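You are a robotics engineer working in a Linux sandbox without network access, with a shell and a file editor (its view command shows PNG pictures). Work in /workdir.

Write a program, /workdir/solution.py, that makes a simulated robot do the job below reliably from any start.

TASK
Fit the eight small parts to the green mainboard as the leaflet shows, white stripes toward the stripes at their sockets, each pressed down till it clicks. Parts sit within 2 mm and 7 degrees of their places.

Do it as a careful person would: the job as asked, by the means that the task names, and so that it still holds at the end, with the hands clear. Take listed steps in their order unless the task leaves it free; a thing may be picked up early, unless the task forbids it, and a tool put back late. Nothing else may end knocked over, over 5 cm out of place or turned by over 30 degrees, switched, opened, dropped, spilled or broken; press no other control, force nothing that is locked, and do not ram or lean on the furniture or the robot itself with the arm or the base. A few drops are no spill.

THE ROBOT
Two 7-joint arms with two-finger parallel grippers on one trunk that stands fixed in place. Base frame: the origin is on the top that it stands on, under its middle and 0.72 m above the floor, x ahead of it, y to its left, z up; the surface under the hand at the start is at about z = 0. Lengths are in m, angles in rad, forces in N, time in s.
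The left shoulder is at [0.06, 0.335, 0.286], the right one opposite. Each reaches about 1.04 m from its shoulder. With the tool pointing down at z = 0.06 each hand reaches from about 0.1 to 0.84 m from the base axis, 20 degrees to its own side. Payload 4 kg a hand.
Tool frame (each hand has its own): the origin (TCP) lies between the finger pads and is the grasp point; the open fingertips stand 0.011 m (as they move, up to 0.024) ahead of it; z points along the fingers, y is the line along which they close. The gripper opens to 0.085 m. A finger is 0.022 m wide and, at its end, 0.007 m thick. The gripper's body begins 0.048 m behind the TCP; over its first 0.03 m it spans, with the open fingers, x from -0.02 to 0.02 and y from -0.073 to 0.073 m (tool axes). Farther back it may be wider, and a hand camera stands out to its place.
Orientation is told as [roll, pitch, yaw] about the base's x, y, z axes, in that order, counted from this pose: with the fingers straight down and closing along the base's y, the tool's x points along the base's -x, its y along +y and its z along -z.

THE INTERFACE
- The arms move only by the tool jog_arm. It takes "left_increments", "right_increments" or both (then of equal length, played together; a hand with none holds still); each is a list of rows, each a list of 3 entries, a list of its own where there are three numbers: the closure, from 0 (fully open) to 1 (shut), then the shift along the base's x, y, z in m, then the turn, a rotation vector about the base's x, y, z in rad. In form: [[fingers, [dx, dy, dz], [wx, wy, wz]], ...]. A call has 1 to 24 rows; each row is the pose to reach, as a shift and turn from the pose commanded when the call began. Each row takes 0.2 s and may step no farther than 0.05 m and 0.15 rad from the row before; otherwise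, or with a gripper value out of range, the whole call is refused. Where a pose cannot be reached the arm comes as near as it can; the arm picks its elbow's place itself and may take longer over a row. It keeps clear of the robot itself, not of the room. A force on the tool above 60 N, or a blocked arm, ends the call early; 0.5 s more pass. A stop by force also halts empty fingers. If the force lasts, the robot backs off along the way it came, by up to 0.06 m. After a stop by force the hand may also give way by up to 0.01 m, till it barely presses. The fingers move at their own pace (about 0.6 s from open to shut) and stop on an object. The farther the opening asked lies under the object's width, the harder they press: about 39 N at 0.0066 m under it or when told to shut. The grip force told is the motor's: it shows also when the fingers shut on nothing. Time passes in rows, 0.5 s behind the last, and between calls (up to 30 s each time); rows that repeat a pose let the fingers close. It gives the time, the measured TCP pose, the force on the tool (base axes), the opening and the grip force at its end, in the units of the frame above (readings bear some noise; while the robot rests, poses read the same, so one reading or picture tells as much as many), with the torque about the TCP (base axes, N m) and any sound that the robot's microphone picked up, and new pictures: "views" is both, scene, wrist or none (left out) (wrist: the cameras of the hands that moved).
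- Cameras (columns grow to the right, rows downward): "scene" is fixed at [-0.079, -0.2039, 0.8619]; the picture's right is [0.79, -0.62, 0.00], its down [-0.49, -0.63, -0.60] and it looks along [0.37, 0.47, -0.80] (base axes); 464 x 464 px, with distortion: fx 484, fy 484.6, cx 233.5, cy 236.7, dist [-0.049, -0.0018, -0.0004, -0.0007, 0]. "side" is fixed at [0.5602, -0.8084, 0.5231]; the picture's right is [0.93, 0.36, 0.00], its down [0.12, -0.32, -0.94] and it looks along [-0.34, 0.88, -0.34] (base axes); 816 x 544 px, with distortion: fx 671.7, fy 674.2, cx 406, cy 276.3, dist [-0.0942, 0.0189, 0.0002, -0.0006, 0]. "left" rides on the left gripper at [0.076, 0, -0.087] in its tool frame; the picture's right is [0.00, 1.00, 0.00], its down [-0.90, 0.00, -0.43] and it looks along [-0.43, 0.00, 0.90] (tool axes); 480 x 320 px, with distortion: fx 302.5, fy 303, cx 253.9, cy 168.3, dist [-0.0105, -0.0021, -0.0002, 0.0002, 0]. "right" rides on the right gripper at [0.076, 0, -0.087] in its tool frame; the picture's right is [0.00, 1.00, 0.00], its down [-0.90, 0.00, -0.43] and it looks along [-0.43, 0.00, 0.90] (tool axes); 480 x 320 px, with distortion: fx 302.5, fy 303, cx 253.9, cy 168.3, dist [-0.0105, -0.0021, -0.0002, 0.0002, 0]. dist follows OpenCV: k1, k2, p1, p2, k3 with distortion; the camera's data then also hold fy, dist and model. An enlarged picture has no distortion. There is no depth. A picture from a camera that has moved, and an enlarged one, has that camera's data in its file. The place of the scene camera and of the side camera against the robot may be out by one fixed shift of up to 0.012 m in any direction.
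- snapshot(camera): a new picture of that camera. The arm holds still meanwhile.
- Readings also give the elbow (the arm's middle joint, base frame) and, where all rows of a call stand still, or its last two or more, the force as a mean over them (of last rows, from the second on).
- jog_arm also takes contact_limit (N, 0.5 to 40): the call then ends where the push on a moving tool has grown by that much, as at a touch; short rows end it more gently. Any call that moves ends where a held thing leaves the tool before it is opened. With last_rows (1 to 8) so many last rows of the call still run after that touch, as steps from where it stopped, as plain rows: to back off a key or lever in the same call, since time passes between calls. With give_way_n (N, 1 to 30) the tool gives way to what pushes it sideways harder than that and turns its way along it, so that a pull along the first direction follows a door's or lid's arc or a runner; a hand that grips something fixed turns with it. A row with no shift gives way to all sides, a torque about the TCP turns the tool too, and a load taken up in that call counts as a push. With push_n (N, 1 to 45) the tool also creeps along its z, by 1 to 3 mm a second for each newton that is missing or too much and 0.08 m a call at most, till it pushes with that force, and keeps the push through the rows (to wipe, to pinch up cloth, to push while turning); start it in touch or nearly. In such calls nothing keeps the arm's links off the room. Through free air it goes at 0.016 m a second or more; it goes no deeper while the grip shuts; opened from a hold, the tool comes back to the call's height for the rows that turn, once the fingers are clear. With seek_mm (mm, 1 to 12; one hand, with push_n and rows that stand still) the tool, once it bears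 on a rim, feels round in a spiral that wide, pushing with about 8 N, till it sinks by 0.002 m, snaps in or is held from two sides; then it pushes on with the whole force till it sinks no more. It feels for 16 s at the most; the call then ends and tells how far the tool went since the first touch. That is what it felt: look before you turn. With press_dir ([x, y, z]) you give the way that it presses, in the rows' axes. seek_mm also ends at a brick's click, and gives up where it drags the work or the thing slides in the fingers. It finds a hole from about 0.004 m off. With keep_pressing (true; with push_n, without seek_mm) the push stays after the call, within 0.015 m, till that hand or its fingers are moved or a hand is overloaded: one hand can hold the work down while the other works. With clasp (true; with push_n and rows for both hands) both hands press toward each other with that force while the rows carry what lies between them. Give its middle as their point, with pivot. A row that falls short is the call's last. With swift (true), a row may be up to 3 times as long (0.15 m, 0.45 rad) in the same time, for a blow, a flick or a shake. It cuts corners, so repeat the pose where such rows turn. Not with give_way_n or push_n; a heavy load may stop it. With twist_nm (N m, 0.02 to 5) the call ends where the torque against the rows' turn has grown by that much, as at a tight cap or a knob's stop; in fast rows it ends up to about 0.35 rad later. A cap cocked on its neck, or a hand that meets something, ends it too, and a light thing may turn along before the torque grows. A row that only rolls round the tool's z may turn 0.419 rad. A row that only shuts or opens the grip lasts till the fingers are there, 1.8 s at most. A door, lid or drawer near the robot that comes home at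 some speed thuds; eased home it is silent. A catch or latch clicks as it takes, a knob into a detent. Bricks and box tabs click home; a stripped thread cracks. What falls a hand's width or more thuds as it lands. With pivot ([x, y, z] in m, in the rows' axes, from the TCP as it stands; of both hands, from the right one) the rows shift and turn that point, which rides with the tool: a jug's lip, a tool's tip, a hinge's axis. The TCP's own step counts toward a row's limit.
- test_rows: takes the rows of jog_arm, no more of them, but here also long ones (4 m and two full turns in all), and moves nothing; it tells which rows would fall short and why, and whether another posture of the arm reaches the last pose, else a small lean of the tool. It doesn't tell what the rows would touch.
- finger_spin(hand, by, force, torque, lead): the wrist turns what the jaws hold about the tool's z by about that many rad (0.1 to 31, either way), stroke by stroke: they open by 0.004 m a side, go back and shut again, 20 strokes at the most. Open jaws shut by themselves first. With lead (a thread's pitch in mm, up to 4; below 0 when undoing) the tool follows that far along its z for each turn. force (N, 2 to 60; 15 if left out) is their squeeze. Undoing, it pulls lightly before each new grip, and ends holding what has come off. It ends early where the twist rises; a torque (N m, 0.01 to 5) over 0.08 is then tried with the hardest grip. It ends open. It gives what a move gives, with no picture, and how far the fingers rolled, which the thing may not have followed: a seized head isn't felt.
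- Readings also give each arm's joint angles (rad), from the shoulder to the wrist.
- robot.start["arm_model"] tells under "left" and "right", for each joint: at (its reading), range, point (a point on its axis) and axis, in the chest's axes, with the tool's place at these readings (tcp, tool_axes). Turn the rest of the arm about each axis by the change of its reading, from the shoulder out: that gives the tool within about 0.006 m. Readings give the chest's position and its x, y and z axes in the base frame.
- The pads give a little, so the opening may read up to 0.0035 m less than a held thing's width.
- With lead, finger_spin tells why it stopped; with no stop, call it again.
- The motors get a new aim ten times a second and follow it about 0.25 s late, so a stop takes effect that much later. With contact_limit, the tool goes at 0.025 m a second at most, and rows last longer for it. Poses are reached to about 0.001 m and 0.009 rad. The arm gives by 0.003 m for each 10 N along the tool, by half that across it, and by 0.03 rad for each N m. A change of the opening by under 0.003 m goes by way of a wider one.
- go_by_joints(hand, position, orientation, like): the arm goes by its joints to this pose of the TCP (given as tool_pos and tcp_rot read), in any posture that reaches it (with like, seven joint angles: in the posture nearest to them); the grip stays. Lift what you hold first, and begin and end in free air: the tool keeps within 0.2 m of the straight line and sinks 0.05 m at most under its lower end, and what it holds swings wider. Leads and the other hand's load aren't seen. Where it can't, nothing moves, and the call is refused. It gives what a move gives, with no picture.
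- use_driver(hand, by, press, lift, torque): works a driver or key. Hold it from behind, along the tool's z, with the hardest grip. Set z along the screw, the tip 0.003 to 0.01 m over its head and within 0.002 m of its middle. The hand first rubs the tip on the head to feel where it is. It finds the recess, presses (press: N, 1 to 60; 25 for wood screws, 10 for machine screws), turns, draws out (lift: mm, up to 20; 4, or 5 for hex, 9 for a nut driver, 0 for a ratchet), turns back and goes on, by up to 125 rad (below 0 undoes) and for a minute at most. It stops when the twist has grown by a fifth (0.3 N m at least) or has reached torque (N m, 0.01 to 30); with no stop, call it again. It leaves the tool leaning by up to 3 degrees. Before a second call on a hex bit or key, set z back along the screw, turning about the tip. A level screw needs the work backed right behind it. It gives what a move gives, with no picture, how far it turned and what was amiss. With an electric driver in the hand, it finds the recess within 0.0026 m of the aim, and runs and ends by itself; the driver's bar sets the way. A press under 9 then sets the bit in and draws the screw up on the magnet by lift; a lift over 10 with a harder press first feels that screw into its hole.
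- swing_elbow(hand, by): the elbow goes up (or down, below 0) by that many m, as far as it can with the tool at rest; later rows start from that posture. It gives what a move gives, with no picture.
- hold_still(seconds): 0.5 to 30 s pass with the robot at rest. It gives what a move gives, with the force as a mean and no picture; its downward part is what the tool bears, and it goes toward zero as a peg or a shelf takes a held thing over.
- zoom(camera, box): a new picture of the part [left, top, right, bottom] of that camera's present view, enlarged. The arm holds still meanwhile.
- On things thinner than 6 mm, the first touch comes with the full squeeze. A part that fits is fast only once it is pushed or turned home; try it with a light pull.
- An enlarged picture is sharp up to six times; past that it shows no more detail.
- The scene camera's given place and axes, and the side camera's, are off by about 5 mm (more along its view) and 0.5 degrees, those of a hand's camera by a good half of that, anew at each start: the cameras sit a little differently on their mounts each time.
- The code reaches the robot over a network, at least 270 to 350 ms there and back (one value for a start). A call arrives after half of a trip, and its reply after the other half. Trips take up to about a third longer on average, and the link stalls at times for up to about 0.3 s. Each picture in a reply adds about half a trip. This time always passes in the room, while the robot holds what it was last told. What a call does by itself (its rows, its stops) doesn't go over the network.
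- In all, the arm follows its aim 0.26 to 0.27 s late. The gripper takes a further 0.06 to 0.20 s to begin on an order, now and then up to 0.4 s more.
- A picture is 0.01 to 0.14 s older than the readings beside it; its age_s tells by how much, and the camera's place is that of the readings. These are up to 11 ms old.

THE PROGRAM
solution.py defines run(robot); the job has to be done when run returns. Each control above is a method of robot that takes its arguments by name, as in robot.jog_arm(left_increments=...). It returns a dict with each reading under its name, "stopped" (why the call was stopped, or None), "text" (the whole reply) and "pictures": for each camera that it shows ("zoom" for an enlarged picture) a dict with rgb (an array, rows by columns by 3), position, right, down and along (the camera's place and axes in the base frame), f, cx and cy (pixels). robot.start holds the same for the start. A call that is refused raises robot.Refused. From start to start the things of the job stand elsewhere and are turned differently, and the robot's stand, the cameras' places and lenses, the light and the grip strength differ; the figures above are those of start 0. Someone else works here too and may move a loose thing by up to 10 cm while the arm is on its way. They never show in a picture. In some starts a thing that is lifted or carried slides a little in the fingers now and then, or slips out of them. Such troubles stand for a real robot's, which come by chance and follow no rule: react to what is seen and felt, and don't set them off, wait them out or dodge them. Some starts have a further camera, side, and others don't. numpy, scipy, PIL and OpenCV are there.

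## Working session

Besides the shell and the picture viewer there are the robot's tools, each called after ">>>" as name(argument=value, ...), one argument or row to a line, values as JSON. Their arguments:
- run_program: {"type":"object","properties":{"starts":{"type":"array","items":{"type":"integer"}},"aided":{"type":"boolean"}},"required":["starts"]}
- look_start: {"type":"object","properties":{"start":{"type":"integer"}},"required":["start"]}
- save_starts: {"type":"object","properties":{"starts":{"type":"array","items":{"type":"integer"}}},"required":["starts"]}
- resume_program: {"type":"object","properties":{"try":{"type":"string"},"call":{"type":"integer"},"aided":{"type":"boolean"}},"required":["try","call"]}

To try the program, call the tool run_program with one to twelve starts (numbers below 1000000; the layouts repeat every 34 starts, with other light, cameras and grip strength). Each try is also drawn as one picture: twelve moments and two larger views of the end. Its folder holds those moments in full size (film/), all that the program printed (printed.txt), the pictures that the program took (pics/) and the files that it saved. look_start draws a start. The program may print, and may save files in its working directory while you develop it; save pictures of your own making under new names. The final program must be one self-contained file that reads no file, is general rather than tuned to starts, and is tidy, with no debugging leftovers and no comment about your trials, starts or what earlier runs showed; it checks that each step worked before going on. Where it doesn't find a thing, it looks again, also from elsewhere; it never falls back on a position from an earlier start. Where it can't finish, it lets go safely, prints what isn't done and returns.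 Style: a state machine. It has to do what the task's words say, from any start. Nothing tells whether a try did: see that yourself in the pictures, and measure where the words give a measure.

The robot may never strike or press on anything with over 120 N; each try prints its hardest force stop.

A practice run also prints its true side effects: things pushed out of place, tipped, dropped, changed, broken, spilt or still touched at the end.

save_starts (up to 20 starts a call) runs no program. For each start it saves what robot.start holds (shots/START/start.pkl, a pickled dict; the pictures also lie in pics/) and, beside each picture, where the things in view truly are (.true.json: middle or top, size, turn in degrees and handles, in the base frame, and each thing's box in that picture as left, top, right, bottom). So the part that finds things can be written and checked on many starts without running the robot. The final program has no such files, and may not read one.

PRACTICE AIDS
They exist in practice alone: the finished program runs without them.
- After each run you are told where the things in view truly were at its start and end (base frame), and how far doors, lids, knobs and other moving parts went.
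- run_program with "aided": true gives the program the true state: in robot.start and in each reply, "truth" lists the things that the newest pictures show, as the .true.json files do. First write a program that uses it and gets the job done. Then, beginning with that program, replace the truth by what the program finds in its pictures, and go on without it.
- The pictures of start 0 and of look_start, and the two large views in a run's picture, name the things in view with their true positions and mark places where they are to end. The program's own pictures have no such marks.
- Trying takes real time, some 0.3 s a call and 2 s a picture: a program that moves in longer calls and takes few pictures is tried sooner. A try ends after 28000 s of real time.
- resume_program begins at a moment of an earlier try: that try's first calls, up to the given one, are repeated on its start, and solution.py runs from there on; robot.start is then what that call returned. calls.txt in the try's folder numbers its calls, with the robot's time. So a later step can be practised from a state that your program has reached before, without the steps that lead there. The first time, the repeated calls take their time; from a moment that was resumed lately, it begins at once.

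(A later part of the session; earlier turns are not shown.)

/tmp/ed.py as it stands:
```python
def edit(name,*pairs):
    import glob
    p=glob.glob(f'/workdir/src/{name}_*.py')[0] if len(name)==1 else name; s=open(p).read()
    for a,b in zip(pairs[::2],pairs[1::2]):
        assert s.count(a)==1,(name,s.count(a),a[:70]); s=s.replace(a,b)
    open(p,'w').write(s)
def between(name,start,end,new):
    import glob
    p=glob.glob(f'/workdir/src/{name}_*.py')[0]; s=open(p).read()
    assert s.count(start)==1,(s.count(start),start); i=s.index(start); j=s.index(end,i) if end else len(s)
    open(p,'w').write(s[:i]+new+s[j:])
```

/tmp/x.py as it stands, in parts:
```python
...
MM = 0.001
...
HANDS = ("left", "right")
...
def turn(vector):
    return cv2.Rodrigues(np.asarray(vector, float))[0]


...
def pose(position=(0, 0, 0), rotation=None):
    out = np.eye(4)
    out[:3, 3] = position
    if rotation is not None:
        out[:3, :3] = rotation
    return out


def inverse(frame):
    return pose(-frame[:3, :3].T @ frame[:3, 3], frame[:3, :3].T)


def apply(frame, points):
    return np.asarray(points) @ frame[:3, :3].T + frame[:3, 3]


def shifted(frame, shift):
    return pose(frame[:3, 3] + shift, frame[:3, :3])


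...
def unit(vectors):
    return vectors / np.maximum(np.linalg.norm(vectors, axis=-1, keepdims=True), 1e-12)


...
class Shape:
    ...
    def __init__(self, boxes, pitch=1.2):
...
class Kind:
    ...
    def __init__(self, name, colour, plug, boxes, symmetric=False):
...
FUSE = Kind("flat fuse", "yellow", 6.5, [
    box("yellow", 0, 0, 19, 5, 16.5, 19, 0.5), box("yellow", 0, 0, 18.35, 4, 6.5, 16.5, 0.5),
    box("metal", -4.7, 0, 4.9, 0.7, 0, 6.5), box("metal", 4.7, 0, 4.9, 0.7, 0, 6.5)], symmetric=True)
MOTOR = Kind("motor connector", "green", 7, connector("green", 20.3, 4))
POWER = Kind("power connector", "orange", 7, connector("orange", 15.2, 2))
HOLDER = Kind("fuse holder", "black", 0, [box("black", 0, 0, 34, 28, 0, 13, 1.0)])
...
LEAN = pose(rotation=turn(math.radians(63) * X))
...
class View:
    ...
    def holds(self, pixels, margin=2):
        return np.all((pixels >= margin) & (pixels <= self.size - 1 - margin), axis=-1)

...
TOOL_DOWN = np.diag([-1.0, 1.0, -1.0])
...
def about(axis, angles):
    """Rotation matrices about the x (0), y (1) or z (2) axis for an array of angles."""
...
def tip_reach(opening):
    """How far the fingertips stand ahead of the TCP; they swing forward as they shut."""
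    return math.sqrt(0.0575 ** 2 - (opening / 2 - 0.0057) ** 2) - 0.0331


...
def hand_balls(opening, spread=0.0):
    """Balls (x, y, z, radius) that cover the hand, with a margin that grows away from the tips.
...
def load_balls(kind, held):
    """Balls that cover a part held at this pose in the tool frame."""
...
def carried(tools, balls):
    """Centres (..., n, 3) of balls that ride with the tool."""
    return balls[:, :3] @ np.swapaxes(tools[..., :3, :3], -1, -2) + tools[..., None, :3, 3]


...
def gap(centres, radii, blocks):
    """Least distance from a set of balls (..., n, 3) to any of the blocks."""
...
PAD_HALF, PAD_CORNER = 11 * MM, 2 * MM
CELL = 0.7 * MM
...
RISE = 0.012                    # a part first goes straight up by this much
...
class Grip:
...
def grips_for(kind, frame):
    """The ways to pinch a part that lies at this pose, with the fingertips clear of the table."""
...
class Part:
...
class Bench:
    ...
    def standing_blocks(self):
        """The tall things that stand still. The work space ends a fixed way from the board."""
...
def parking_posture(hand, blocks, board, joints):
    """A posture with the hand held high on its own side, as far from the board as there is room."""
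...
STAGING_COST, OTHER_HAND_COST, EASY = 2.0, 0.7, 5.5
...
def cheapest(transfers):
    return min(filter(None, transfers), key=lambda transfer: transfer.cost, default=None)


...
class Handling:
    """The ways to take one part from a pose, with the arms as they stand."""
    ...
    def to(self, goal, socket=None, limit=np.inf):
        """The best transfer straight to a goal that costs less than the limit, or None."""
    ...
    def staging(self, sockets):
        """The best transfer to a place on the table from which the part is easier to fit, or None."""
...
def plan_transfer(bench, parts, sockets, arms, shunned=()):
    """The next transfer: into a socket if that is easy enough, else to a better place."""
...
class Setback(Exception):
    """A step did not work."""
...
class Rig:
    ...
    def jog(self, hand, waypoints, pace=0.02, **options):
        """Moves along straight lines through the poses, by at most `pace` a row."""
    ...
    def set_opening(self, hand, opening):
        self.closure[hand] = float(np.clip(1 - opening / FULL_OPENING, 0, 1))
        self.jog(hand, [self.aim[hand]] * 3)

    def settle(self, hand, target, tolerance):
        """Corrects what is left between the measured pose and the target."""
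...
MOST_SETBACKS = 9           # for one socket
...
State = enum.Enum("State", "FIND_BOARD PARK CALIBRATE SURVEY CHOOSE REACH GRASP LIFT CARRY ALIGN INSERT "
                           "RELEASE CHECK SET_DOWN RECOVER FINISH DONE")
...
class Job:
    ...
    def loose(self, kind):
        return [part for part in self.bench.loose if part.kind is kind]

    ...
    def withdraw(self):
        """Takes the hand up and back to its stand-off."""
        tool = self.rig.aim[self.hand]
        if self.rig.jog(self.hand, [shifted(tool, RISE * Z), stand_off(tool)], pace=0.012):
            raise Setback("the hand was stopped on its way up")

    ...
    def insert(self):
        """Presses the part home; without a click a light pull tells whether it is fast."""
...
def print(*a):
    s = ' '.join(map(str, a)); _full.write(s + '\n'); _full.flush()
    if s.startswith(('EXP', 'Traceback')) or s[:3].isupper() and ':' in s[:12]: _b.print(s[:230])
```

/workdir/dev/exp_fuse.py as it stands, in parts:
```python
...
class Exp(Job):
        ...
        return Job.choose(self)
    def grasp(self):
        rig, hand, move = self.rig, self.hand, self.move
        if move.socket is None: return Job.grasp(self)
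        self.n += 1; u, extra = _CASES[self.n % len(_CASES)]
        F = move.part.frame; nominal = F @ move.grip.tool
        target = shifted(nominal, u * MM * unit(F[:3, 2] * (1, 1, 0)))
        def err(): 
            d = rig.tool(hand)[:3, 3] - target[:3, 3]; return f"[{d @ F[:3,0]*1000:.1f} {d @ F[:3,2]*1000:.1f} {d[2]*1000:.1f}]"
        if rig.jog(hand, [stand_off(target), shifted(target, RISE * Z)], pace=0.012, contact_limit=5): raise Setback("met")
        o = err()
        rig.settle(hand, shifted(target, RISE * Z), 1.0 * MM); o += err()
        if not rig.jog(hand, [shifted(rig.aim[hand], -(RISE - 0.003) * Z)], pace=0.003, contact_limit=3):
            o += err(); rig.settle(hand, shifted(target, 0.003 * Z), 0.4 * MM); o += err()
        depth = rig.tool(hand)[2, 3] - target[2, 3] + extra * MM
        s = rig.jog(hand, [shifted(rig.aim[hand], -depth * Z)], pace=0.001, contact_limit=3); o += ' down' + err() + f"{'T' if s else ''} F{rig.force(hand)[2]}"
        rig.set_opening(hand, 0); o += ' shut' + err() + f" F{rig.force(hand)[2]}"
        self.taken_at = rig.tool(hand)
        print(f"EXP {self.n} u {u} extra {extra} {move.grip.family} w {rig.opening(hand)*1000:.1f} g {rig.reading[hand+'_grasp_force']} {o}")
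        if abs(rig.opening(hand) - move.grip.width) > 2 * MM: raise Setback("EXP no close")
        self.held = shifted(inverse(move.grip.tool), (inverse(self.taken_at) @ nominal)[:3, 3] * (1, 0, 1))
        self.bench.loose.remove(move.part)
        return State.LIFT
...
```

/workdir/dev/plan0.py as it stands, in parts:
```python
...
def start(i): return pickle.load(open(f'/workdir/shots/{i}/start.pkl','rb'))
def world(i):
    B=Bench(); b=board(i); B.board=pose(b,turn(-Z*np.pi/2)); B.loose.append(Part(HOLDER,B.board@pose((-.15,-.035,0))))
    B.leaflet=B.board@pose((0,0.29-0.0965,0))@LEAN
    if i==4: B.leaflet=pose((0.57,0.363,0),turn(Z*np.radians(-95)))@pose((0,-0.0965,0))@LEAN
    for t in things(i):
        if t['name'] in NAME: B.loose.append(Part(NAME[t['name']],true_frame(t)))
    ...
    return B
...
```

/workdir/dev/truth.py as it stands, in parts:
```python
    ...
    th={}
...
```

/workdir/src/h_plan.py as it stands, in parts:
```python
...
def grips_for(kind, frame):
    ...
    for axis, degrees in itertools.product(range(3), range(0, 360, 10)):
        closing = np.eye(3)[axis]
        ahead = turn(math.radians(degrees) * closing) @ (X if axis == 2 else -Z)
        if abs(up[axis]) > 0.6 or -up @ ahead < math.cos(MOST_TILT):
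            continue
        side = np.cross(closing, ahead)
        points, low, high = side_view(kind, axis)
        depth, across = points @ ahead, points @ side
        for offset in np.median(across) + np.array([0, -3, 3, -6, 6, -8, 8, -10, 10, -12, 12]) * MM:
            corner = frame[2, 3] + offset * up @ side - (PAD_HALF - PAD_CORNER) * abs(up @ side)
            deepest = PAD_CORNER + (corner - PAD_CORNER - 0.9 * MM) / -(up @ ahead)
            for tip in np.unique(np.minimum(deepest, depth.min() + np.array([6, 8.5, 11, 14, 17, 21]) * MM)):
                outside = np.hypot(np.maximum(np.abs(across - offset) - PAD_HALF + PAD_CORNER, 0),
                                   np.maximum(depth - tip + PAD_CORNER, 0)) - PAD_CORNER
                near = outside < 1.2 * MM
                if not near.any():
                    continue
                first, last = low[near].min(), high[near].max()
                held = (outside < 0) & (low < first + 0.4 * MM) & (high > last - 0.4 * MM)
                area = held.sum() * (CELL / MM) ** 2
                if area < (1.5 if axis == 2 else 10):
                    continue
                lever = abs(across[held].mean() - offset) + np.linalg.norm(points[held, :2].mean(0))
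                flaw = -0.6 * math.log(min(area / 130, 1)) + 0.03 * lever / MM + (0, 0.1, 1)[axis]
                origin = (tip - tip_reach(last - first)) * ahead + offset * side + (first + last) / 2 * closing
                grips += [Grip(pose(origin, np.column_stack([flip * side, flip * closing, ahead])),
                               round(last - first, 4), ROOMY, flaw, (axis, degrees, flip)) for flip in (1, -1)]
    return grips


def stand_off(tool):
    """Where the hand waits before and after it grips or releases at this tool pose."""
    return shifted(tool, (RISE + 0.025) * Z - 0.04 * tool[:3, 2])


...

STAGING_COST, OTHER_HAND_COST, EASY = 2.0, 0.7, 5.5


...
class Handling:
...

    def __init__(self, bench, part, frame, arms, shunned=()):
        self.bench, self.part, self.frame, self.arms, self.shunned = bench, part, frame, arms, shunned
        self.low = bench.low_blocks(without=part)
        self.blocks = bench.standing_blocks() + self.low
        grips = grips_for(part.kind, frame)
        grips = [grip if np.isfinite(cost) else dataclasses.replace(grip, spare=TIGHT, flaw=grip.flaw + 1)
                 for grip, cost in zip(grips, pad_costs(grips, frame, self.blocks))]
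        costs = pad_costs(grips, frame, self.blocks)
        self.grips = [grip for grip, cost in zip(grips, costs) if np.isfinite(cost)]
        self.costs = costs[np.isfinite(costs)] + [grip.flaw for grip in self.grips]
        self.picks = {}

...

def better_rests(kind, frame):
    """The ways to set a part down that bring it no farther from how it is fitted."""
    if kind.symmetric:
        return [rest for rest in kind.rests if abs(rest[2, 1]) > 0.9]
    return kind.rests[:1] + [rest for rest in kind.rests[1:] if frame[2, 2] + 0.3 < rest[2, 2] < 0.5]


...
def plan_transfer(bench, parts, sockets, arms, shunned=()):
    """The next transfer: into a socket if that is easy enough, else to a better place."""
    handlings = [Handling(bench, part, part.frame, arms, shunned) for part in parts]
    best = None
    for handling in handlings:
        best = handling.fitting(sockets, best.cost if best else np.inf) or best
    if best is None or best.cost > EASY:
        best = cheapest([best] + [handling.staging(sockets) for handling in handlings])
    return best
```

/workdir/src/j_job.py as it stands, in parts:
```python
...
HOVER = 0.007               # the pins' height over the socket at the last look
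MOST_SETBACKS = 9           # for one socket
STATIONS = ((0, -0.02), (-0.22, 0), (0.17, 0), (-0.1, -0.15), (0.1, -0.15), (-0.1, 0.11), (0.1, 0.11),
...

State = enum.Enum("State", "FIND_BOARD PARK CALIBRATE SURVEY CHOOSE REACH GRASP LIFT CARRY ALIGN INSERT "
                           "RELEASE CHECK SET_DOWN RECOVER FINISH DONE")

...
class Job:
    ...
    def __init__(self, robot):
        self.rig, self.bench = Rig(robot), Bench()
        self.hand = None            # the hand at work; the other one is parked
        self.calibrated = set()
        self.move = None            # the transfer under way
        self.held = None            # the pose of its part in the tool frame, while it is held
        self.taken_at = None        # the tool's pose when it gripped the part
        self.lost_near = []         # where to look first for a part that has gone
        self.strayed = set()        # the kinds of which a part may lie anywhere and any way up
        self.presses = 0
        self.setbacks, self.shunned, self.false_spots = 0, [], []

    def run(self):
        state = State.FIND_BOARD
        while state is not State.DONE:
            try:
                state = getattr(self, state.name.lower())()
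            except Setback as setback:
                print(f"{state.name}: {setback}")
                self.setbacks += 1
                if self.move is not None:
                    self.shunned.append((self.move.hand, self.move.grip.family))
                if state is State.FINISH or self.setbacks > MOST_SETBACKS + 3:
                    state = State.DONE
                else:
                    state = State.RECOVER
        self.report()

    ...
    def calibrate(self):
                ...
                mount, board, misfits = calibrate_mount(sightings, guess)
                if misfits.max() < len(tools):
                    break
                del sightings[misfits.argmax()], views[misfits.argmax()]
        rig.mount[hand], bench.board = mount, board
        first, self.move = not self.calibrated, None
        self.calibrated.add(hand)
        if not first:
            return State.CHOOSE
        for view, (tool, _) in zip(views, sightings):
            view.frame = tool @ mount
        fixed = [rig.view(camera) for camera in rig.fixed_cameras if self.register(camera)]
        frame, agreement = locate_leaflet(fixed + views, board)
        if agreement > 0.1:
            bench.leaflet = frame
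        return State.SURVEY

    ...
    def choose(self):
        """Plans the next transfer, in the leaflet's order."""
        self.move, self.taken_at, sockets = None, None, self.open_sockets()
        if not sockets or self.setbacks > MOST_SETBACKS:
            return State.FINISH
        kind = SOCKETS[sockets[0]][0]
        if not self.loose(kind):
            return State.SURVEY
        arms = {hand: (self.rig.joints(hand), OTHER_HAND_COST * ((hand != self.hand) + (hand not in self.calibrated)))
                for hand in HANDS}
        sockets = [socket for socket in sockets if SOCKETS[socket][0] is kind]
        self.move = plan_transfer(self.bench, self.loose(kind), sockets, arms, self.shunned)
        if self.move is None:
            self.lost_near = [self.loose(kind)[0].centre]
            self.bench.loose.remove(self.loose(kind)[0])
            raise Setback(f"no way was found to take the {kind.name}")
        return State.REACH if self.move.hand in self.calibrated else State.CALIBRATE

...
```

```bash
cd /workdir && export OMP_NUM_THREADS=1 OPENBLAS_NUM_THREADS=1; grep -n "locate_leaflet" runs/012_start4/full.txt | cut -c1-150; awk '/EXP 6 /{f=1} f' runs/012_start4/full.txt | grep -v spots | head -50 | cut -c1-200; ls runs/012_start4/pics | wc -l; du -sh runs/012_start4; df -h . | tail -1
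```

```text
5:    locate_leaflet [5.7s] [573. 367. 136.] [505.5 373.4   3.9] yaw -94.4 tilt 62.9 a 0.25
7:    locate_leaflet [6.1s] [573. 367. 136.] [505.6 373.5   3.8] yaw -94.4 tilt 63.0 a 0.25
18:    locate_leaflet [6.1s] [551. 362. 139.] [481.2 368.4   8.4] yaw -95.1 tilt 61.9 a 0.31
EXP 6 u -3.5 extra 1.2 (0, 320, 1) w 19.2 g 28.5 [0.3 1.0 11.8][0.3 1.0 11.8][0.3 0.5 2.3][-0.1 0.3 3.1] down[0.6 -0.4 -0.3] F0.2 shut[0.7 0.0 -0.3] F2.7
LIFT t527.1 cpu80
    locate_held [0.0s] #43 d [ 0.25  0.01 -0.38] rot [-0.006 -0.001  0.009] a 0.60 | c [419.  134.6  66.4] 9] yaw -12.9 tilt 86.9 prior c [419.  134.7  66. ]
EXP   lifted w 19.2 side -0.3 tip 5.1 ang 40
CARRY t531.1 cpu80
      t550.2 joints {} err [ 0.5  0.6 -0.1] rot 0.012 F [-0.6, -1.0, 0.4] w 0.0   stopped (left hand): the held thing left the tool; the commanded pose is now the measured  [ 0.01 -0.01  0.04  0.   -0
CARRY: a move was stopped: stopped (left hand): the held thing left the tool; the commanded pose is now the measured one
RECOVER t550.2 cpu80
CHOOSE t554.0 cpu80
SURVEY t554.0 cpu80
    locate_part [0.8s] #45 flat fuse at [447. 175.  12.] [0.0] -> c [449.1 179.9   2.1] 1.7] yaw -24.0 tilt 87.1 a 0.64
CHOOSE t558.0 cpu81
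    plan_transfer [2.8s] flat fuse left socket None cost 9.7 (2, 270, -1) tilt 3/3 tip [-12.1  -0.8   9.5] goal [248.4  73.3   1.7] yaw 135.0 tilt 87.0
REACH t558.0 cpu84
    locate_part [1.2s] #46 flat fuse at [449. 180.   2.] [0.0] -> c [449.  179.3   2.1] 1.7] yaw -24.1 tilt 87.1 a 0.70
GRASP t568.3 cpu86
      t578.5 jog {} err [ 0.9 -0.8  6.1] rot 0.006 F [-1.6, -0.2, 13.5] w 0.0092    
GRASP: the fingers did not close on the flat fuse as planned
RECOVER t578.5 cpu86
      t581.6 jog {} err [1.9 2.  5.7] rot 0.007 F [-0.4, 0.3, 0.1] w 0.023    
      t583.8 jog {} err [ -3.   -1.2 -11.5] rot 0.008 F [0.0, 0.1, -0.2] w 0.023    
CHOOSE t583.8 cpu86
    plan_transfer [3.1s] flat fuse left socket None cost 9.6 (2, 270, -1) tilt 3/3 tip [-12.1  -0.8   9.5] goal [248.4  73.3   1.7] yaw 135.0 tilt 87.0
REACH t583.8 cpu89
    locate_part [1.2s] #48 flat fuse at [449. 179.   2.] [0.0] -> c [452.3 188.5   2.1] 1.7] yaw -30.5 tilt 87.1 a 0.66
CHOOSE t589.6 cpu91
    plan_transfer [0.2s] None
CHOOSE: no way was found to take the flat fuse
RECOVER t589.6 cpu92
CHOOSE t589.6 cpu92
SURVEY t589.6 cpu92
    locate_part [1.0s] #51 flat fuse at [451. 185.  12.] [0.0] -> c [452.3 188.5   2.1] 1.7] yaw -30.5 tilt 87.1 a 0.73
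CHOOSE t598.6 cpu94
    plan_transfer [0.3s] None
CHOOSE: no way was found to take the flat fuse
RECOVER t598.6 cpu94
CHOOSE t598.6 cpu94
SURVEY t598.6 cpu94
    locate_part [1.2s] #53 flat fuse at [451. 185.  12.] [0.0] -> c [452.3 188.5   2.1] 1.7] yaw -30.5 tilt 87.1 a 0.73
CHOOSE t603.0 cpu96
    plan_transfer [0.3s] None
CHOOSE: no way was found to take the flat fuse
RECOVER t603.0 cpu97
CHOOSE t603.0 cpu97
SURVEY t603.0 cpu97
    locate_part [1.0s] #55 flat fuse at [451. 185.  12.] [0.0] -> c [452.3 188.5   2.1] 1.7] yaw -30.5 tilt 87.1 a 0.73
CHOOSE t607.4 cpu99
    plan_transfer [0.3s] None
CHOOSE: no way was found to take the flat fuse
RECOVER t607.4 cpu99
3400
314M	runs/012_start4
/dev/vda        252G  2.9G   79G   4% /
```

View /workdir/runs/012_start4/film.png

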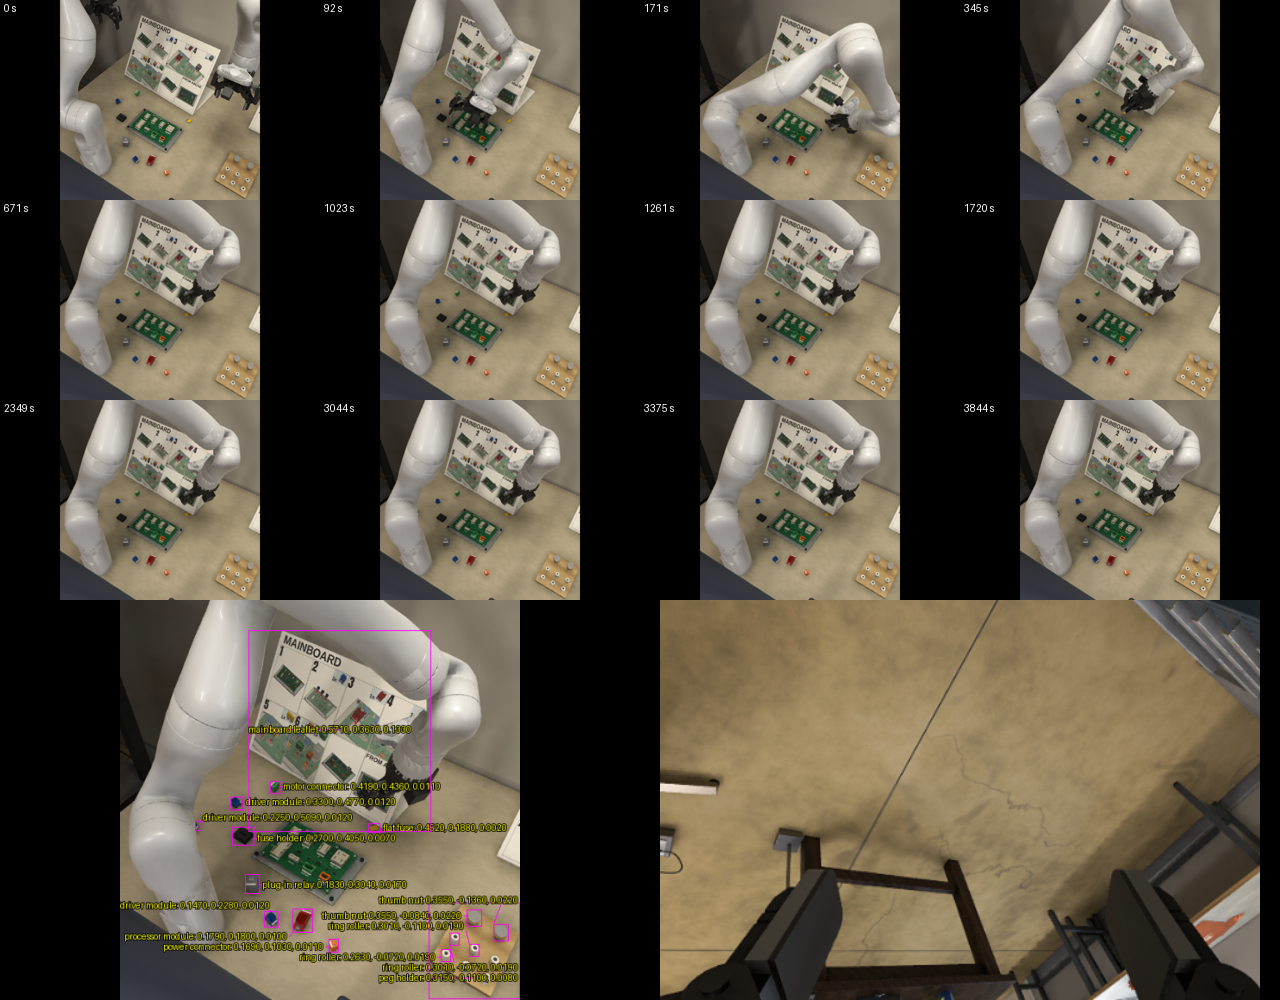

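```bash
cd /workdir && export OMP_NUM_THREADS=1 OPENBLAS_NUM_THREADS=1; rm -rf runs/012_start4/pics; python3 - <<'E'
import sys; sys.path.insert(0,'dev'); from ed import *
edit('h','[0, -3, 3, -6, 6, -8, 8, -10, 10, -12, 12]','[0, -3, 3, -5, 5, -6, 6, -7, 7, -8, 8, -10, 10]',
'''                area = held.sum() * (CELL / MM) ** 2
                if area < (1.5 if axis == 2 else 10):
                    continue
                lever = abs(across[held].mean() - offset) + np.linalg.norm(points[held, :2].mean(0))
                flaw = -0.6 * math.log(min(area / 130, 1)) + 0.03 * lever / MM + (0, 0.1, 1)[axis]
''','''                area = held.sum() * (CELL / MM) ** 2
                if area < 10:
                    continue
                lever = abs(across[held].mean() - offset) + np.linalg.norm(points[held, :2].mean(0))
                widest = near & (low < first + 0.1 * MM)
                overhang = abs(across[widest].mean() - offset) - (PAD_HALF - 2.8 * MM)
                flaw = (-0.6 * math.log(min(area / 130, 1)) + (0.03 * lever + 0.5 * max(overhang, 0)) / MM
                        + (0, 0.1, 1)[axis])
''')
E
cat > dev/t3.py <<'E'
from plan0 import *
F=pose((.3,.3,0))@FUSE.rests[0]
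G=[x for x in grips_for(FUSE,F) if x.family[2]==1]
for fam in sorted({x.family for x in G}):
    o=[]
    for x in sorted([x for x in G if x.family==fam],key=lambda x:x.flaw)[:3]:
        c=apply(inverse(x.tool),(0,0,0.01775))*1000; o.append(f"flaw {x.flaw:.2f} side {11-abs(c[0]):.1f} tip {tip_reach(0.019)*1000-c[2]:.1f}")
    print(fam,round(np.degrees(np.arccos(-(F@x.tool)[2,2]))),o)
E
python3 dev/t3.py
```

```text
(0, 220, 1) 53 ['flaw 1.58 side 4.5 tip -1.8', 'flaw 1.67 side 4.5 tip -2.3', 'flaw 2.19 side 7.5 tip -5.8']
(0, 230, 1) 43 ['flaw 1.56 side 5.2 tip -1.4', 'flaw 1.84 side 9.2 tip -5.2', 'flaw 1.84 side 9.2 tip -5.1']
(0, 240, 1) 33 ['flaw 1.47 side 5.7 tip -0.8', 'flaw 1.55 side 7.7 tip -2.1', 'flaw 1.58 side 8.7 tip -2.7']
(0, 250, 1) 23 ['flaw 1.34 side 8.0 tip -0.9', 'flaw 1.35 side 9.0 tip -1.3', 'flaw 1.39 side 10.0 tip -1.7']
(0, 260, 1) 13 ['flaw 1.11 side 10.7 tip -0.5', 'flaw 1.13 side 10.3 tip -0.2', 'flaw 1.17 side 9.3 tip -0.0']
(0, 270, 1) 3 ['flaw 0.79 side 5.5 tip 0.9', 'flaw 0.84 side 8.5 tip 1.1', 'flaw 0.91 side 10.5 tip 1.2']
(0, 280, 1) 7 ['flaw 1.02 side 5.7 tip 1.2', 'flaw 1.09 side 2.7 tip 1.6', 'flaw 1.13 side 8.7 tip 0.8']
(0, 290, 1) 17 ['flaw 1.38 side 3.0 tip 1.3', 'flaw 1.50 side -4.0 tip 3.5', 'flaw 1.66 side 6.0 tip 0.4']
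(0, 300, 1) 27 ['flaw 1.66 side 3.4 tip 0.9', 'flaw 1.79 side -3.6 tip 4.5', 'flaw 2.20 side 1.4 tip 1.9']
(0, 310, 1) 37 ['flaw 2.09 side -3.1 tip 5.4', 'flaw 2.09 side 1.9 tip 1.6', 'flaw 2.51 side 0.9 tip 2.4']
(0, 320, 1) 47 ['flaw 2.30 side 1.6 tip 1.9', 'flaw 2.64 side 0.6 tip 3.0', 'flaw 2.91 side -0.4 tip 4.1']
(0, 330, 1) 57 ['flaw 2.36 side 1.4 tip 2.3', 'flaw 2.61 side 0.4 tip 3.9', 'flaw 3.14 side -1.6 tip 7.0']
```

```bash
cd /workdir && export OMP_NUM_THREADS=1 OPENBLAS_NUM_THREADS=1; python3 - <<'E'
import sys; sys.path.insert(0,'dev'); from ed import *
edit('h','if area < 10:','if area < 7:')
E
python3 dev/t3.py | tail -5; sed -i 's/^F=.*/F=pose((.3,.3,0))@FUSE.rests[1]/' dev/t3.py;  python3 dev/t3.py | head -5
```

```text
(0, 290, 1) 17 ['flaw 1.38 side 3.0 tip 1.3', 'flaw 1.50 side -4.0 tip 3.5', 'flaw 1.66 side 6.0 tip 0.4']
(0, 300, 1) 27 ['flaw 1.66 side 3.4 tip 0.9', 'flaw 1.79 side -3.6 tip 4.5', 'flaw 2.17 side -3.6 tip 3.8']
(0, 310, 1) 37 ['flaw 2.09 side -3.1 tip 5.4', 'flaw 2.09 side 1.9 tip 1.6', 'flaw 2.51 side 0.9 tip 2.4']
(0, 320, 1) 47 ['flaw 2.03 side 2.6 tip 0.9', 'flaw 2.30 side 1.6 tip 1.9', 'flaw 2.64 side 0.6 tip 3.0']
(0, 330, 1) 57 ['flaw 2.20 side 2.4 tip 0.8', 'flaw 2.36 side 1.4 tip 2.3', 'flaw 2.61 side 0.4 tip 3.9']
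(1, 210, 1) 62 ['flaw 0.73 side 7.6 tip -7.1', 'flaw 0.74 side 10.6 tip -7.6', 'flaw 0.79 side 9.4 tip -7.6']
(1, 220, 1) 52 ['flaw 0.79 side 6.4 tip -6.9', 'flaw 1.07 side 8.6 tip 3.1', 'flaw 1.08 side 9.6 tip 3.0']
(1, 230, 1) 42 ['flaw 0.68 side 2.6 tip -4.7', 'flaw 0.80 side 2.6 tip -5.6', 'flaw 1.02 side 9.4 tip 4.2']
(1, 240, 1) 32 ['flaw 0.62 side 0.1 tip -2.5', 'flaw 0.76 side -0.9 tip -3.2', 'flaw 0.76 side 0.1 tip -3.8']
(1, 250, 1) 22 ['flaw 0.60 side -2.3 tip 0.2', 'flaw 0.68 side -1.3 tip -1.6', 'flaw 0.72 side -3.3 tip -0.2']
```

```bash
cd /workdir && export OMP_NUM_THREADS=1 OPENBLAS_NUM_THREADS=1; python3 - <<'E'
import sys; sys.path.insert(0,'dev'); from ed import *
edit('h','''def stand_off(tool):''','''def presses_for(kind, frame):
    """The ways to set the shut fingertips on top of a part that lies at this pose."""
    top, balls = apply(frame, kind.shape.corners)[:, 2].max(), hand_balls(0.0)
    grips = []
    for degrees, lean, offset in itertools.product(range(0, 360, 30), (0, 0.3, -0.3), (0, 0.006, -0.006)):
        rotation = turn(math.radians(degrees) * Z) @ TOOL_DOWN @ turn(lean * X)
        tool = pose(apply(frame, kind.middle) + rotation @ (0, offset, -tip_reach(0)), rotation)
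        tool[2, 3] += top - (carried(tool, balls)[:, 2] - balls[:, 3]).min()
        grips.append(Grip(inverse(frame) @ tool, 0.0, MM, 100 * abs(offset), (degrees, lean)))
    return grips


def stand_off(tool):''',
'''    def __init__(self, bench, part, frame, arms, shunned=()):''','''    def __init__(self, bench, part, frame, arms, shunned=(), holds=grips_for):''',
'''        grips = grips_for(part.kind, frame)
''','''        grips = holds(part.kind, frame)
''',
'''def better_rests(kind, frame):''','''def sliding(bench, part, arms):
    """The best way to draw a hemmed-in part with the fingertips to where it has more room, or None."""
    handling = Handling(bench, part, part.frame, arms, holds=presses_for)
    load = load_balls(part.kind, part.frame)
    shifts = about(2, np.radians(np.arange(0, 360, 20))) @ (SLIDE * X)
    room = gap(load[:, :3] + np.linspace(0 * shifts, shifts, 9)[:, :, None], load[:, 3], handling.blocks[1:])
    for row in np.argsort(-room[-1]):
        if room[-1, row] > room[0, row] + 0.01 and room[0, row] < min(room[:, row].min() + MM, 0.03):
            transfer = handling.to(shifted(part.frame, shifts[row]))
            if transfer:
                return transfer
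    return None


def better_rests(kind, frame):''',
'''STAGING_COST, OTHER_HAND_COST, EASY = 2.0, 0.7, 5.5
''','''STAGING_COST, OTHER_HAND_COST = 2.0, 0.7
EASY, HARD = 5.5, 11.0  # the costs above which setting a part down, or sliding it, is considered
SLIDE = 0.04
''',
'''        best = cheapest([best] + [handling.staging(sockets) for handling in handlings])
''','''        best = cheapest([best] + [handling.staging(sockets) for handling in handlings])
    if best is None or best.cost + len(shunned) > HARD:
        best = cheapest(sliding(bench, part, arms) for part in parts) or best
''','into a socket if that is easy enough, else to a better place.','into a socket if that is easy enough, else to a better place first.')
edit('j','REACH GRASP LIFT CARRY ALIGN INSERT "\n                           "RELEASE','REACH SLIDE GRASP LIFT CARRY "\n                           "ALIGN INSERT RELEASE',
'''            return State.CHOOSE
        return State.GRASP
''','''            return State.CHOOSE
        return State.GRASP if move.grip.width else State.SLIDE
''')
between('j','    def grasp(self):','        rig.set_opening(hand, 0)','''    def approach(self):
        """Takes the hand from the stand-off to just over the part; returns the tool's pose at the part."""
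        target = self.move.part.frame @ self.move.grip.tool
        if self.rig.jog(self.hand, [stand_off(target), shifted(target, RISE * Z)], pace=0.012, contact_limit=5):
            raise Setback("the hand met something on its way to the part")
        self.rig.settle(self.hand, shifted(target, RISE * Z), 1.2 * MM)
        return target

    def slide(self):
        """Presses lightly on the part and draws it along the table."""
        rig, hand, move = self.rig, self.hand, self.move
        self.taken_at = self.approach()
        if not rig.jog(hand, [shifted(rig.aim[hand], -(RISE + 0.004) * Z)], pace=0.0015, contact_limit=2):
            raise Setback(f"the fingertips did not touch the {move.part.kind.name}")
        shift = (move.goal[:3, 3] - move.part.frame[:3, 3]) * (1, 1, 0)
        rig.jog(hand, [shifted(rig.aim[hand], shift)], pace=0.003, push_n=4)
        rig.aim[hand] = rig.tool(hand)
        self.withdraw()
        self.bench.loose.remove(move.part)
        self.lost_near = [move.part.centre + shift / 2]
        self.setbacks += 1
        return State.SURVEY

    def grasp(self):
        """Comes down over the part, feeling its way, and shuts the fingers."""
        rig, hand, move = self.rig, self.hand, self.move
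        target, balls = self.approach(), hand_balls(move.grip.width)
        on_table = (carried(target, balls)[:, 2] - balls[:, 3]).min() < 1.5 * MM
        across = unit(np.cross(target[:3, 1], Z))
        for tries_left in (3, 2, 1, 0):
            depth = rig.tool(hand)[2, 3] - target[2, 3] + 1.2 * MM * on_table
            rig.jog(hand, [shifted(rig.aim[hand], -depth * Z)], pace=0.0015, contact_limit=3)
            miss = rig.tool(hand)[:3, 3] - target[:3, 3]
            if abs(miss @ across) < (0.8 * MM if on_table else 2 * MM) or not tries_left:
                break
            rig.jog(hand, [shifted(rig.aim[hand], 0.003 * Z - 0.6 * miss * (1, 1, 0))])
        if miss[2] > 2.5 * MM:
            raise Setback("the fingers came down on something")
        if abs(miss @ across) > (1.8 * MM if on_table else 4 * MM):
            raise Setback("the hand does not get to its place")
''')
edit('j','''        if not sockets or self.setbacks > MOST_SETBACKS:
            return State.FINISH
''','''        if not sockets or self.setbacks > MOST_SETBACKS:
            return State.FINISH
        if self.setbacks > MOST_SETBACKS / 2 and self.renewed != sockets:
            self.renewed, self.bench.loose, self.calibrated = sockets, [], set()
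            return State.CALIBRATE
''','''        self.presses = 0
        self.setbacks,''','''        self.renewed = None         # the open sockets when all was last measured afresh
        self.presses = 0
        self.setbacks,''','MOST_SETBACKS = 9           #','MOST_SETBACKS = 14          #',
'''            except Setback as setback:
''','''            except (Setback, self.rig.robot.Refused, ArithmeticError, LookupError, ValueError, TypeError) as setback:
''')
E
cat > dev/t4.py <<'E'
from plan0 import *
for i,c,yaw in ((4,(0.4523,0.1885),-30.5),(4,(0.449,0.180),-24),(28,(0.334,0.244),153),(28,(0.331,0.244),180),(28,(0.227,0.20),20)):
    B=world(i); S=start(i); Q={h:np.array(S[h+'_joint angles']) for h in HANDS}
    if i==4: B.leaflet=pose((0.4812,0.3684,0.0084),turn(Z*np.radians(-95.1)))@LEAN
    for h in HANDS: B.parking[h]=parking_posture(h,B.standing_blocks(),B.board,Q[h])
    B.seated={0,1,2,3,4}; B.loose=[p for p in B.loose if p.kind in (HOLDER,MOTOR,POWER)]
    P=Part(FUSE,pose((*c,0.0185*(c[0]<.3)),turn(Z*np.radians(yaw)))@FUSE.rests[0]); B.loose.append(P); arms={h:(B.parking[h],0) for h in HANDS}
    for f in (lambda: plan_transfer(B,[P],[5],arms),lambda: sliding(B,P,arms)):
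        t=time.time(); m=f(); print(i,c,None if m is None else (m.hand,round(m.cost,1),m.grip.family,m.socket,(m.goal-P.frame)[:3,3]),round(time.time()-t,1))
E
python3 dev/t4.py
```

```text
4 (0.4523, 0.1885) ('right', np.float64(1.5), (270, -0.3), None, array([-0.038,  0.014,  0.   ])) 0.4
4 (0.4523, 0.1885) ('right', np.float64(1.5), (270, -0.3), None, array([-0.038,  0.014,  0.   ])) 0.2
4 (0.449, 0.18) ('right', np.float64(1.4), (270, -0.3), None, array([-0.038, -0.014,  0.   ])) 0.5
4 (0.449, 0.18) ('right', np.float64(1.4), (270, -0.3), None, array([-0.038, -0.014,  0.   ])) 0.2
28 (0.334, 0.244) ('left', np.float64(6.0), (0, 320, -1), 5, array([-0.103, -0.014,  0.018])) 2.6
28 (0.334, 0.244) ('right', np.float64(0.3), (0, 0), None, array([0.04, 0.  , 0.  ])) 0.6
28 (0.331, 0.244) ('right', np.float64(0.3), (270, 0), None, array([0.04, 0.  , 0.  ])) 0.7
28 (0.331, 0.244) ('right', np.float64(0.3), (270, 0), None, array([0.04, 0.  , 0.  ])) 0.4
28 (0.227, 0.2) None 1.1
28 (0.227, 0.2) None 0.1
```

```bash
cd /workdir; ls; wc -l src/*.py dev/*.py dev/*.sh; cat dev/build.sh; cat dev/hook.py
```

```text
dev
pics
runs
shots
solution.py
src
start0
view
    83 src/a_head.py
    81 src/b_shape.py
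    99 src/c_models.py
   187 src/d_view.py
    32 src/e_search.py
   227 src/f_find.py
   177 src/g_arm.py
   466 src/h_plan.py
   147 src/i_rig.py
   549 src/j_job.py
    22 dev/armchk.py
    15 dev/armchk2.py
    23 dev/cal0.py
    22 dev/cal1.py
    23 dev/cal2.py
    13 dev/cal3.py
    39 dev/col1.py
     6 dev/col2.py
    13 dev/col3.py
    21 dev/common.py
    11 dev/ed.py
    44 dev/ex_base.py
    16 dev/ex_kin.py
    49 dev/exp_fuse.py
   103 dev/explore8.py
    11 dev/find0.py
     7 dev/find1.py
    21 dev/find2.py
    12 dev/fing.py
    38 dev/fitboard.py
    36 dev/fitboard2.py
    37 dev/fitmodel.py
    54 dev/fitparts.py
    12 dev/fuse1.py
    10 dev/fz.py
     7 dev/hard0.py
     9 dev/held0.py
    12 dev/held1.py
    80 dev/hook.py
    26 dev/k0.py
    18 dev/k1.py
    16 dev/lay.py
    10 dev/lay2.py
    10 dev/leaf0.py
    12 dev/mo.py
    13 dev/mont.py
    30 dev/parts1.py
    38 dev/plan0.py
    14 dev/r2.py
    22 dev/rect.py
    20 dev/room.py
     6 dev/sh1.py
    20 dev/show.py
    18 dev/t1.py
    10 dev/t2.py
     8 dev/t3.py
     9 dev/t4.py
    19 dev/truth.py
     3 dev/brief.sh
     5 dev/build.sh
     9 dev/exp.sh
  3150 total
#!/bin/sh
cd /workdir; cat src/*.py > solution.py
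[ "$1" = final ] || cat dev/hook.py >> solution.py
[ -n "$2" ] && echo "$2" >> solution.py
python3 -c "import solution"; rm -rf __pycache__


# ======== development hooks (not part of the final program)
import pickle as _pickle, time as _time, traceback as _tb
np.set_printoptions(precision=4, suppress=True, linewidth=200)
_LOG = []
def _fmt(F):
    return f"{(F[:3,3]*1000).round(1)} yaw {math.degrees(math.atan2(F[1,0],F[0,0])):.1f} tilt {math.degrees(math.acos(np.clip(F[2,2],-1,1))):.1f}"
def _keep(tag, view, **kw):
    _LOG.append(dict(tag=tag, pic=view.pic, frame=view.frame, hand=view.hand, **kw)); return len(_LOG)-1
_vi = View.__init__
def _view_init(self, picture, frame=None, cover=()):
    _vi(self, picture, frame, cover); self.pic = picture; self.hand = [(s.low[0,1], f) for s, f in cover]
View.__init__ = _view_init
def _wrap(name, show):
    f = globals()[name]
    def w(*a, **k):
        t = _time.process_time(); r = f(*a, **k); print(f"    {name} [{_time.process_time()-t:.1f}s]", show(r, *a, **k)); return r
    globals()[name] = w
_wrap('locate_part', lambda r, v, kind, place, grounds, o, toppled: f"#{_keep('part', v, kind=kind.name, place=place, grounds=grounds, fit=r[0])} {kind.name} at {(place*1000).round()} {grounds} -> c {(apply(r[0], kind.shape.centre)*1000).round(1) if r[0] is not None else None} {_fmt(r[0])[-24:] if r[0] is not None else ''} a {r[1]:.2f}")
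_wrap('locate_held', lambda r, v, kind, tool, held, o: f"#{_keep('held', v, kind=kind.name, tool=tool, prior=held, fit=tool@r[0])} d {((apply(r[0],kind.shape.centre)-apply(held,kind.shape.centre))*1000).round(2)} rot {(turn_vector(r[0]@inverse(held))).round(3)} a {r[1]:.2f} | c {(apply(tool@r[0],kind.shape.centre)*1000).round(1)} {_fmt(tool@r[0])[-22:]} prior c {(apply(tool@held,kind.shape.centre)*1000).round(1)}")
_wrap('refit_board', lambda r, v, *a: f"#{_keep('board', v, fit=r[0])} {_fmt(r[0])} a {r[1]:.2f}")
_wrap('locate_board', lambda r, v: f"{_fmt(r[0]) if r[0] is not None else None} a {r[1]:.2f}")
_wrap('locate_leaflet', lambda r, vs, b: f"{(apply(r[0], LEAFLET.centre)*1000).round() if r[0] is not None else None} {_fmt(r[0]) if r[0] is not None else None} a {r[1]:.2f}")
_wrap('spots', lambda r, v, b, bodies, sc: f"#{_keep('spots', v, board=b, leaflet=sc[0][1])} {len(r)}")
_wrap('calibrate_mount', lambda r, s, b: f"mount {((inverse(NOMINAL_MOUNT)@r[0])[:3,3]*1000).round(1)} {(turn_vector(inverse(NOMINAL_MOUNT)@r[0])*1000).round(1)} board {_fmt(r[1])} scatter {r[2].round(1)}")
def _plan(m, *a):
    if m is None: return None
    ti = lambda F: round(math.degrees(math.acos(np.clip(-(F@m.grip.tool)[2,2],-1,1))))
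    return f"{m.part.kind.name} {m.hand} socket {m.socket} cost {m.cost:.1f} {m.grip.family} tilt {ti(m.part.frame)}/{ti(m.goal)} tip {(apply(m.grip.tool, tip_reach(m.grip.width)*Z)*1000).round(1)} goal {_fmt(m.goal)}"
_wrap('plan_transfer', _plan)
_cmd = Rig.command
def _command(self, control, hand, target, /, **k):
    try: s = _cmd(self, control, hand, target, **k)
    except Refusal as e:
        print('      REFUSED', hand, self.joints(hand).round(3).tolist(), np.round(k.get('like', 0), 3).tolist(), self.joints(other_hand(hand)).round(3).tolist(), e); raise
    r = self.reading; self.calls = getattr(self, 'calls', 0) + 1
    o = {a: b for a, b in k.items() if a in ('contact_limit', 'push_n', 'seek_mm')}
    err = (self.tool(hand)[:3,3]-target[:3,3])*1000
    if s or 'push_n' in k or r.get('heard') or np.linalg.norm(err) > 2.5 or _VERBOSE or ('like' in k and np.abs(self.joints(hand)-k['like']).max() > 0.15):
        print(f"      t{r['clock']} {'joints' if 'like' in k else 'jog'} {o} err {err.round(1)} rot {apart(self.tool(hand),target)[1]:.3f} F {r[hand+'_wrist_force']} w {r[hand+'_gripper_width']} {r.get('heard') or ''} {r.get(f'the {hand} tool went since the first touch') or ''} {(s or '')[:90]}", (self.joints(hand)-k['like']).round(2) if 'like' in k else '')
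    return s
Rig.command = _command
_VERBOSE = _TRUTH = False
def _state(name):
    f = getattr(Job, name)
    def w(self):
        print(f"{name.upper()} t{self.rig.reading['clock']} cpu{_time.process_time():.0f}"); return f(self)
    setattr(Job, name, w)
for _s in State:
    if _s is not State.DONE: _state(_s.name.lower())
_is = Job.is_seated
def _is_seated(self, socket):
    global fit_edges
    f = fit_edges
    def w(views, shape, frame, *a, **k):
        r = f(views, shape, frame, *a, **k); D = inverse(frame)@r[0]
        print(f"    seated? #{_keep('seated', views[0], kind=SOCKETS[socket][0].name, fit=r[0], seat=frame)} {(D[:3,3]*1000).round(1)} {turn_vector(D).round(3)} a {r[1]:.2f}"); return r
    fit_edges = w
    try: return _is(self, socket)
    finally: fit_edges = f
Job.is_seated = _is_seated
class _Spy:
    def __init__(self, robot): self._r = robot
    def __getattr__(self, n): return getattr(self._r, n)
    def zoom(self, **k):
        r = self._r.zoom(**k)
        T = [t for t in r.get('truth') or [] if any(w in t['name'] for w in ('module', 'relay', 'fuse', 'connector'))]
        p = r['pictures']['zoom']; ray = np.array(p['along'])+np.array(p['right'])*(240-p['cx'])/p['f']+np.array(p['down'])*(160-p['cy'])/p['f']
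        if k['camera'] in HANDS and _TRUTH:
            q = self._r.hold_still(seconds=0.5) if not T else r
            T = [t for t in q.get('truth') or [] if any(w in t['name'] for w in ('module', 'relay', 'fuse', 'connector'))]
            T.sort(key=lambda t: -unit(np.array(t['centre'])-p['position'])@ray)
            if T: print('      truth', [(t['name'][:9], t['centre'], t['yaw'], t['tilt']) for t in T[:1]])
        return r
def run(robot):
    job = Job(_Spy(robot))
    try: job.run()
    except Exception: print(_tb.format_exc())
    _pickle.dump(dict(log=_LOG, board=job.bench.board, mount=job.rig.mount, leaflet=job.bench.leaflet), open('log.pkl', 'wb'))
```

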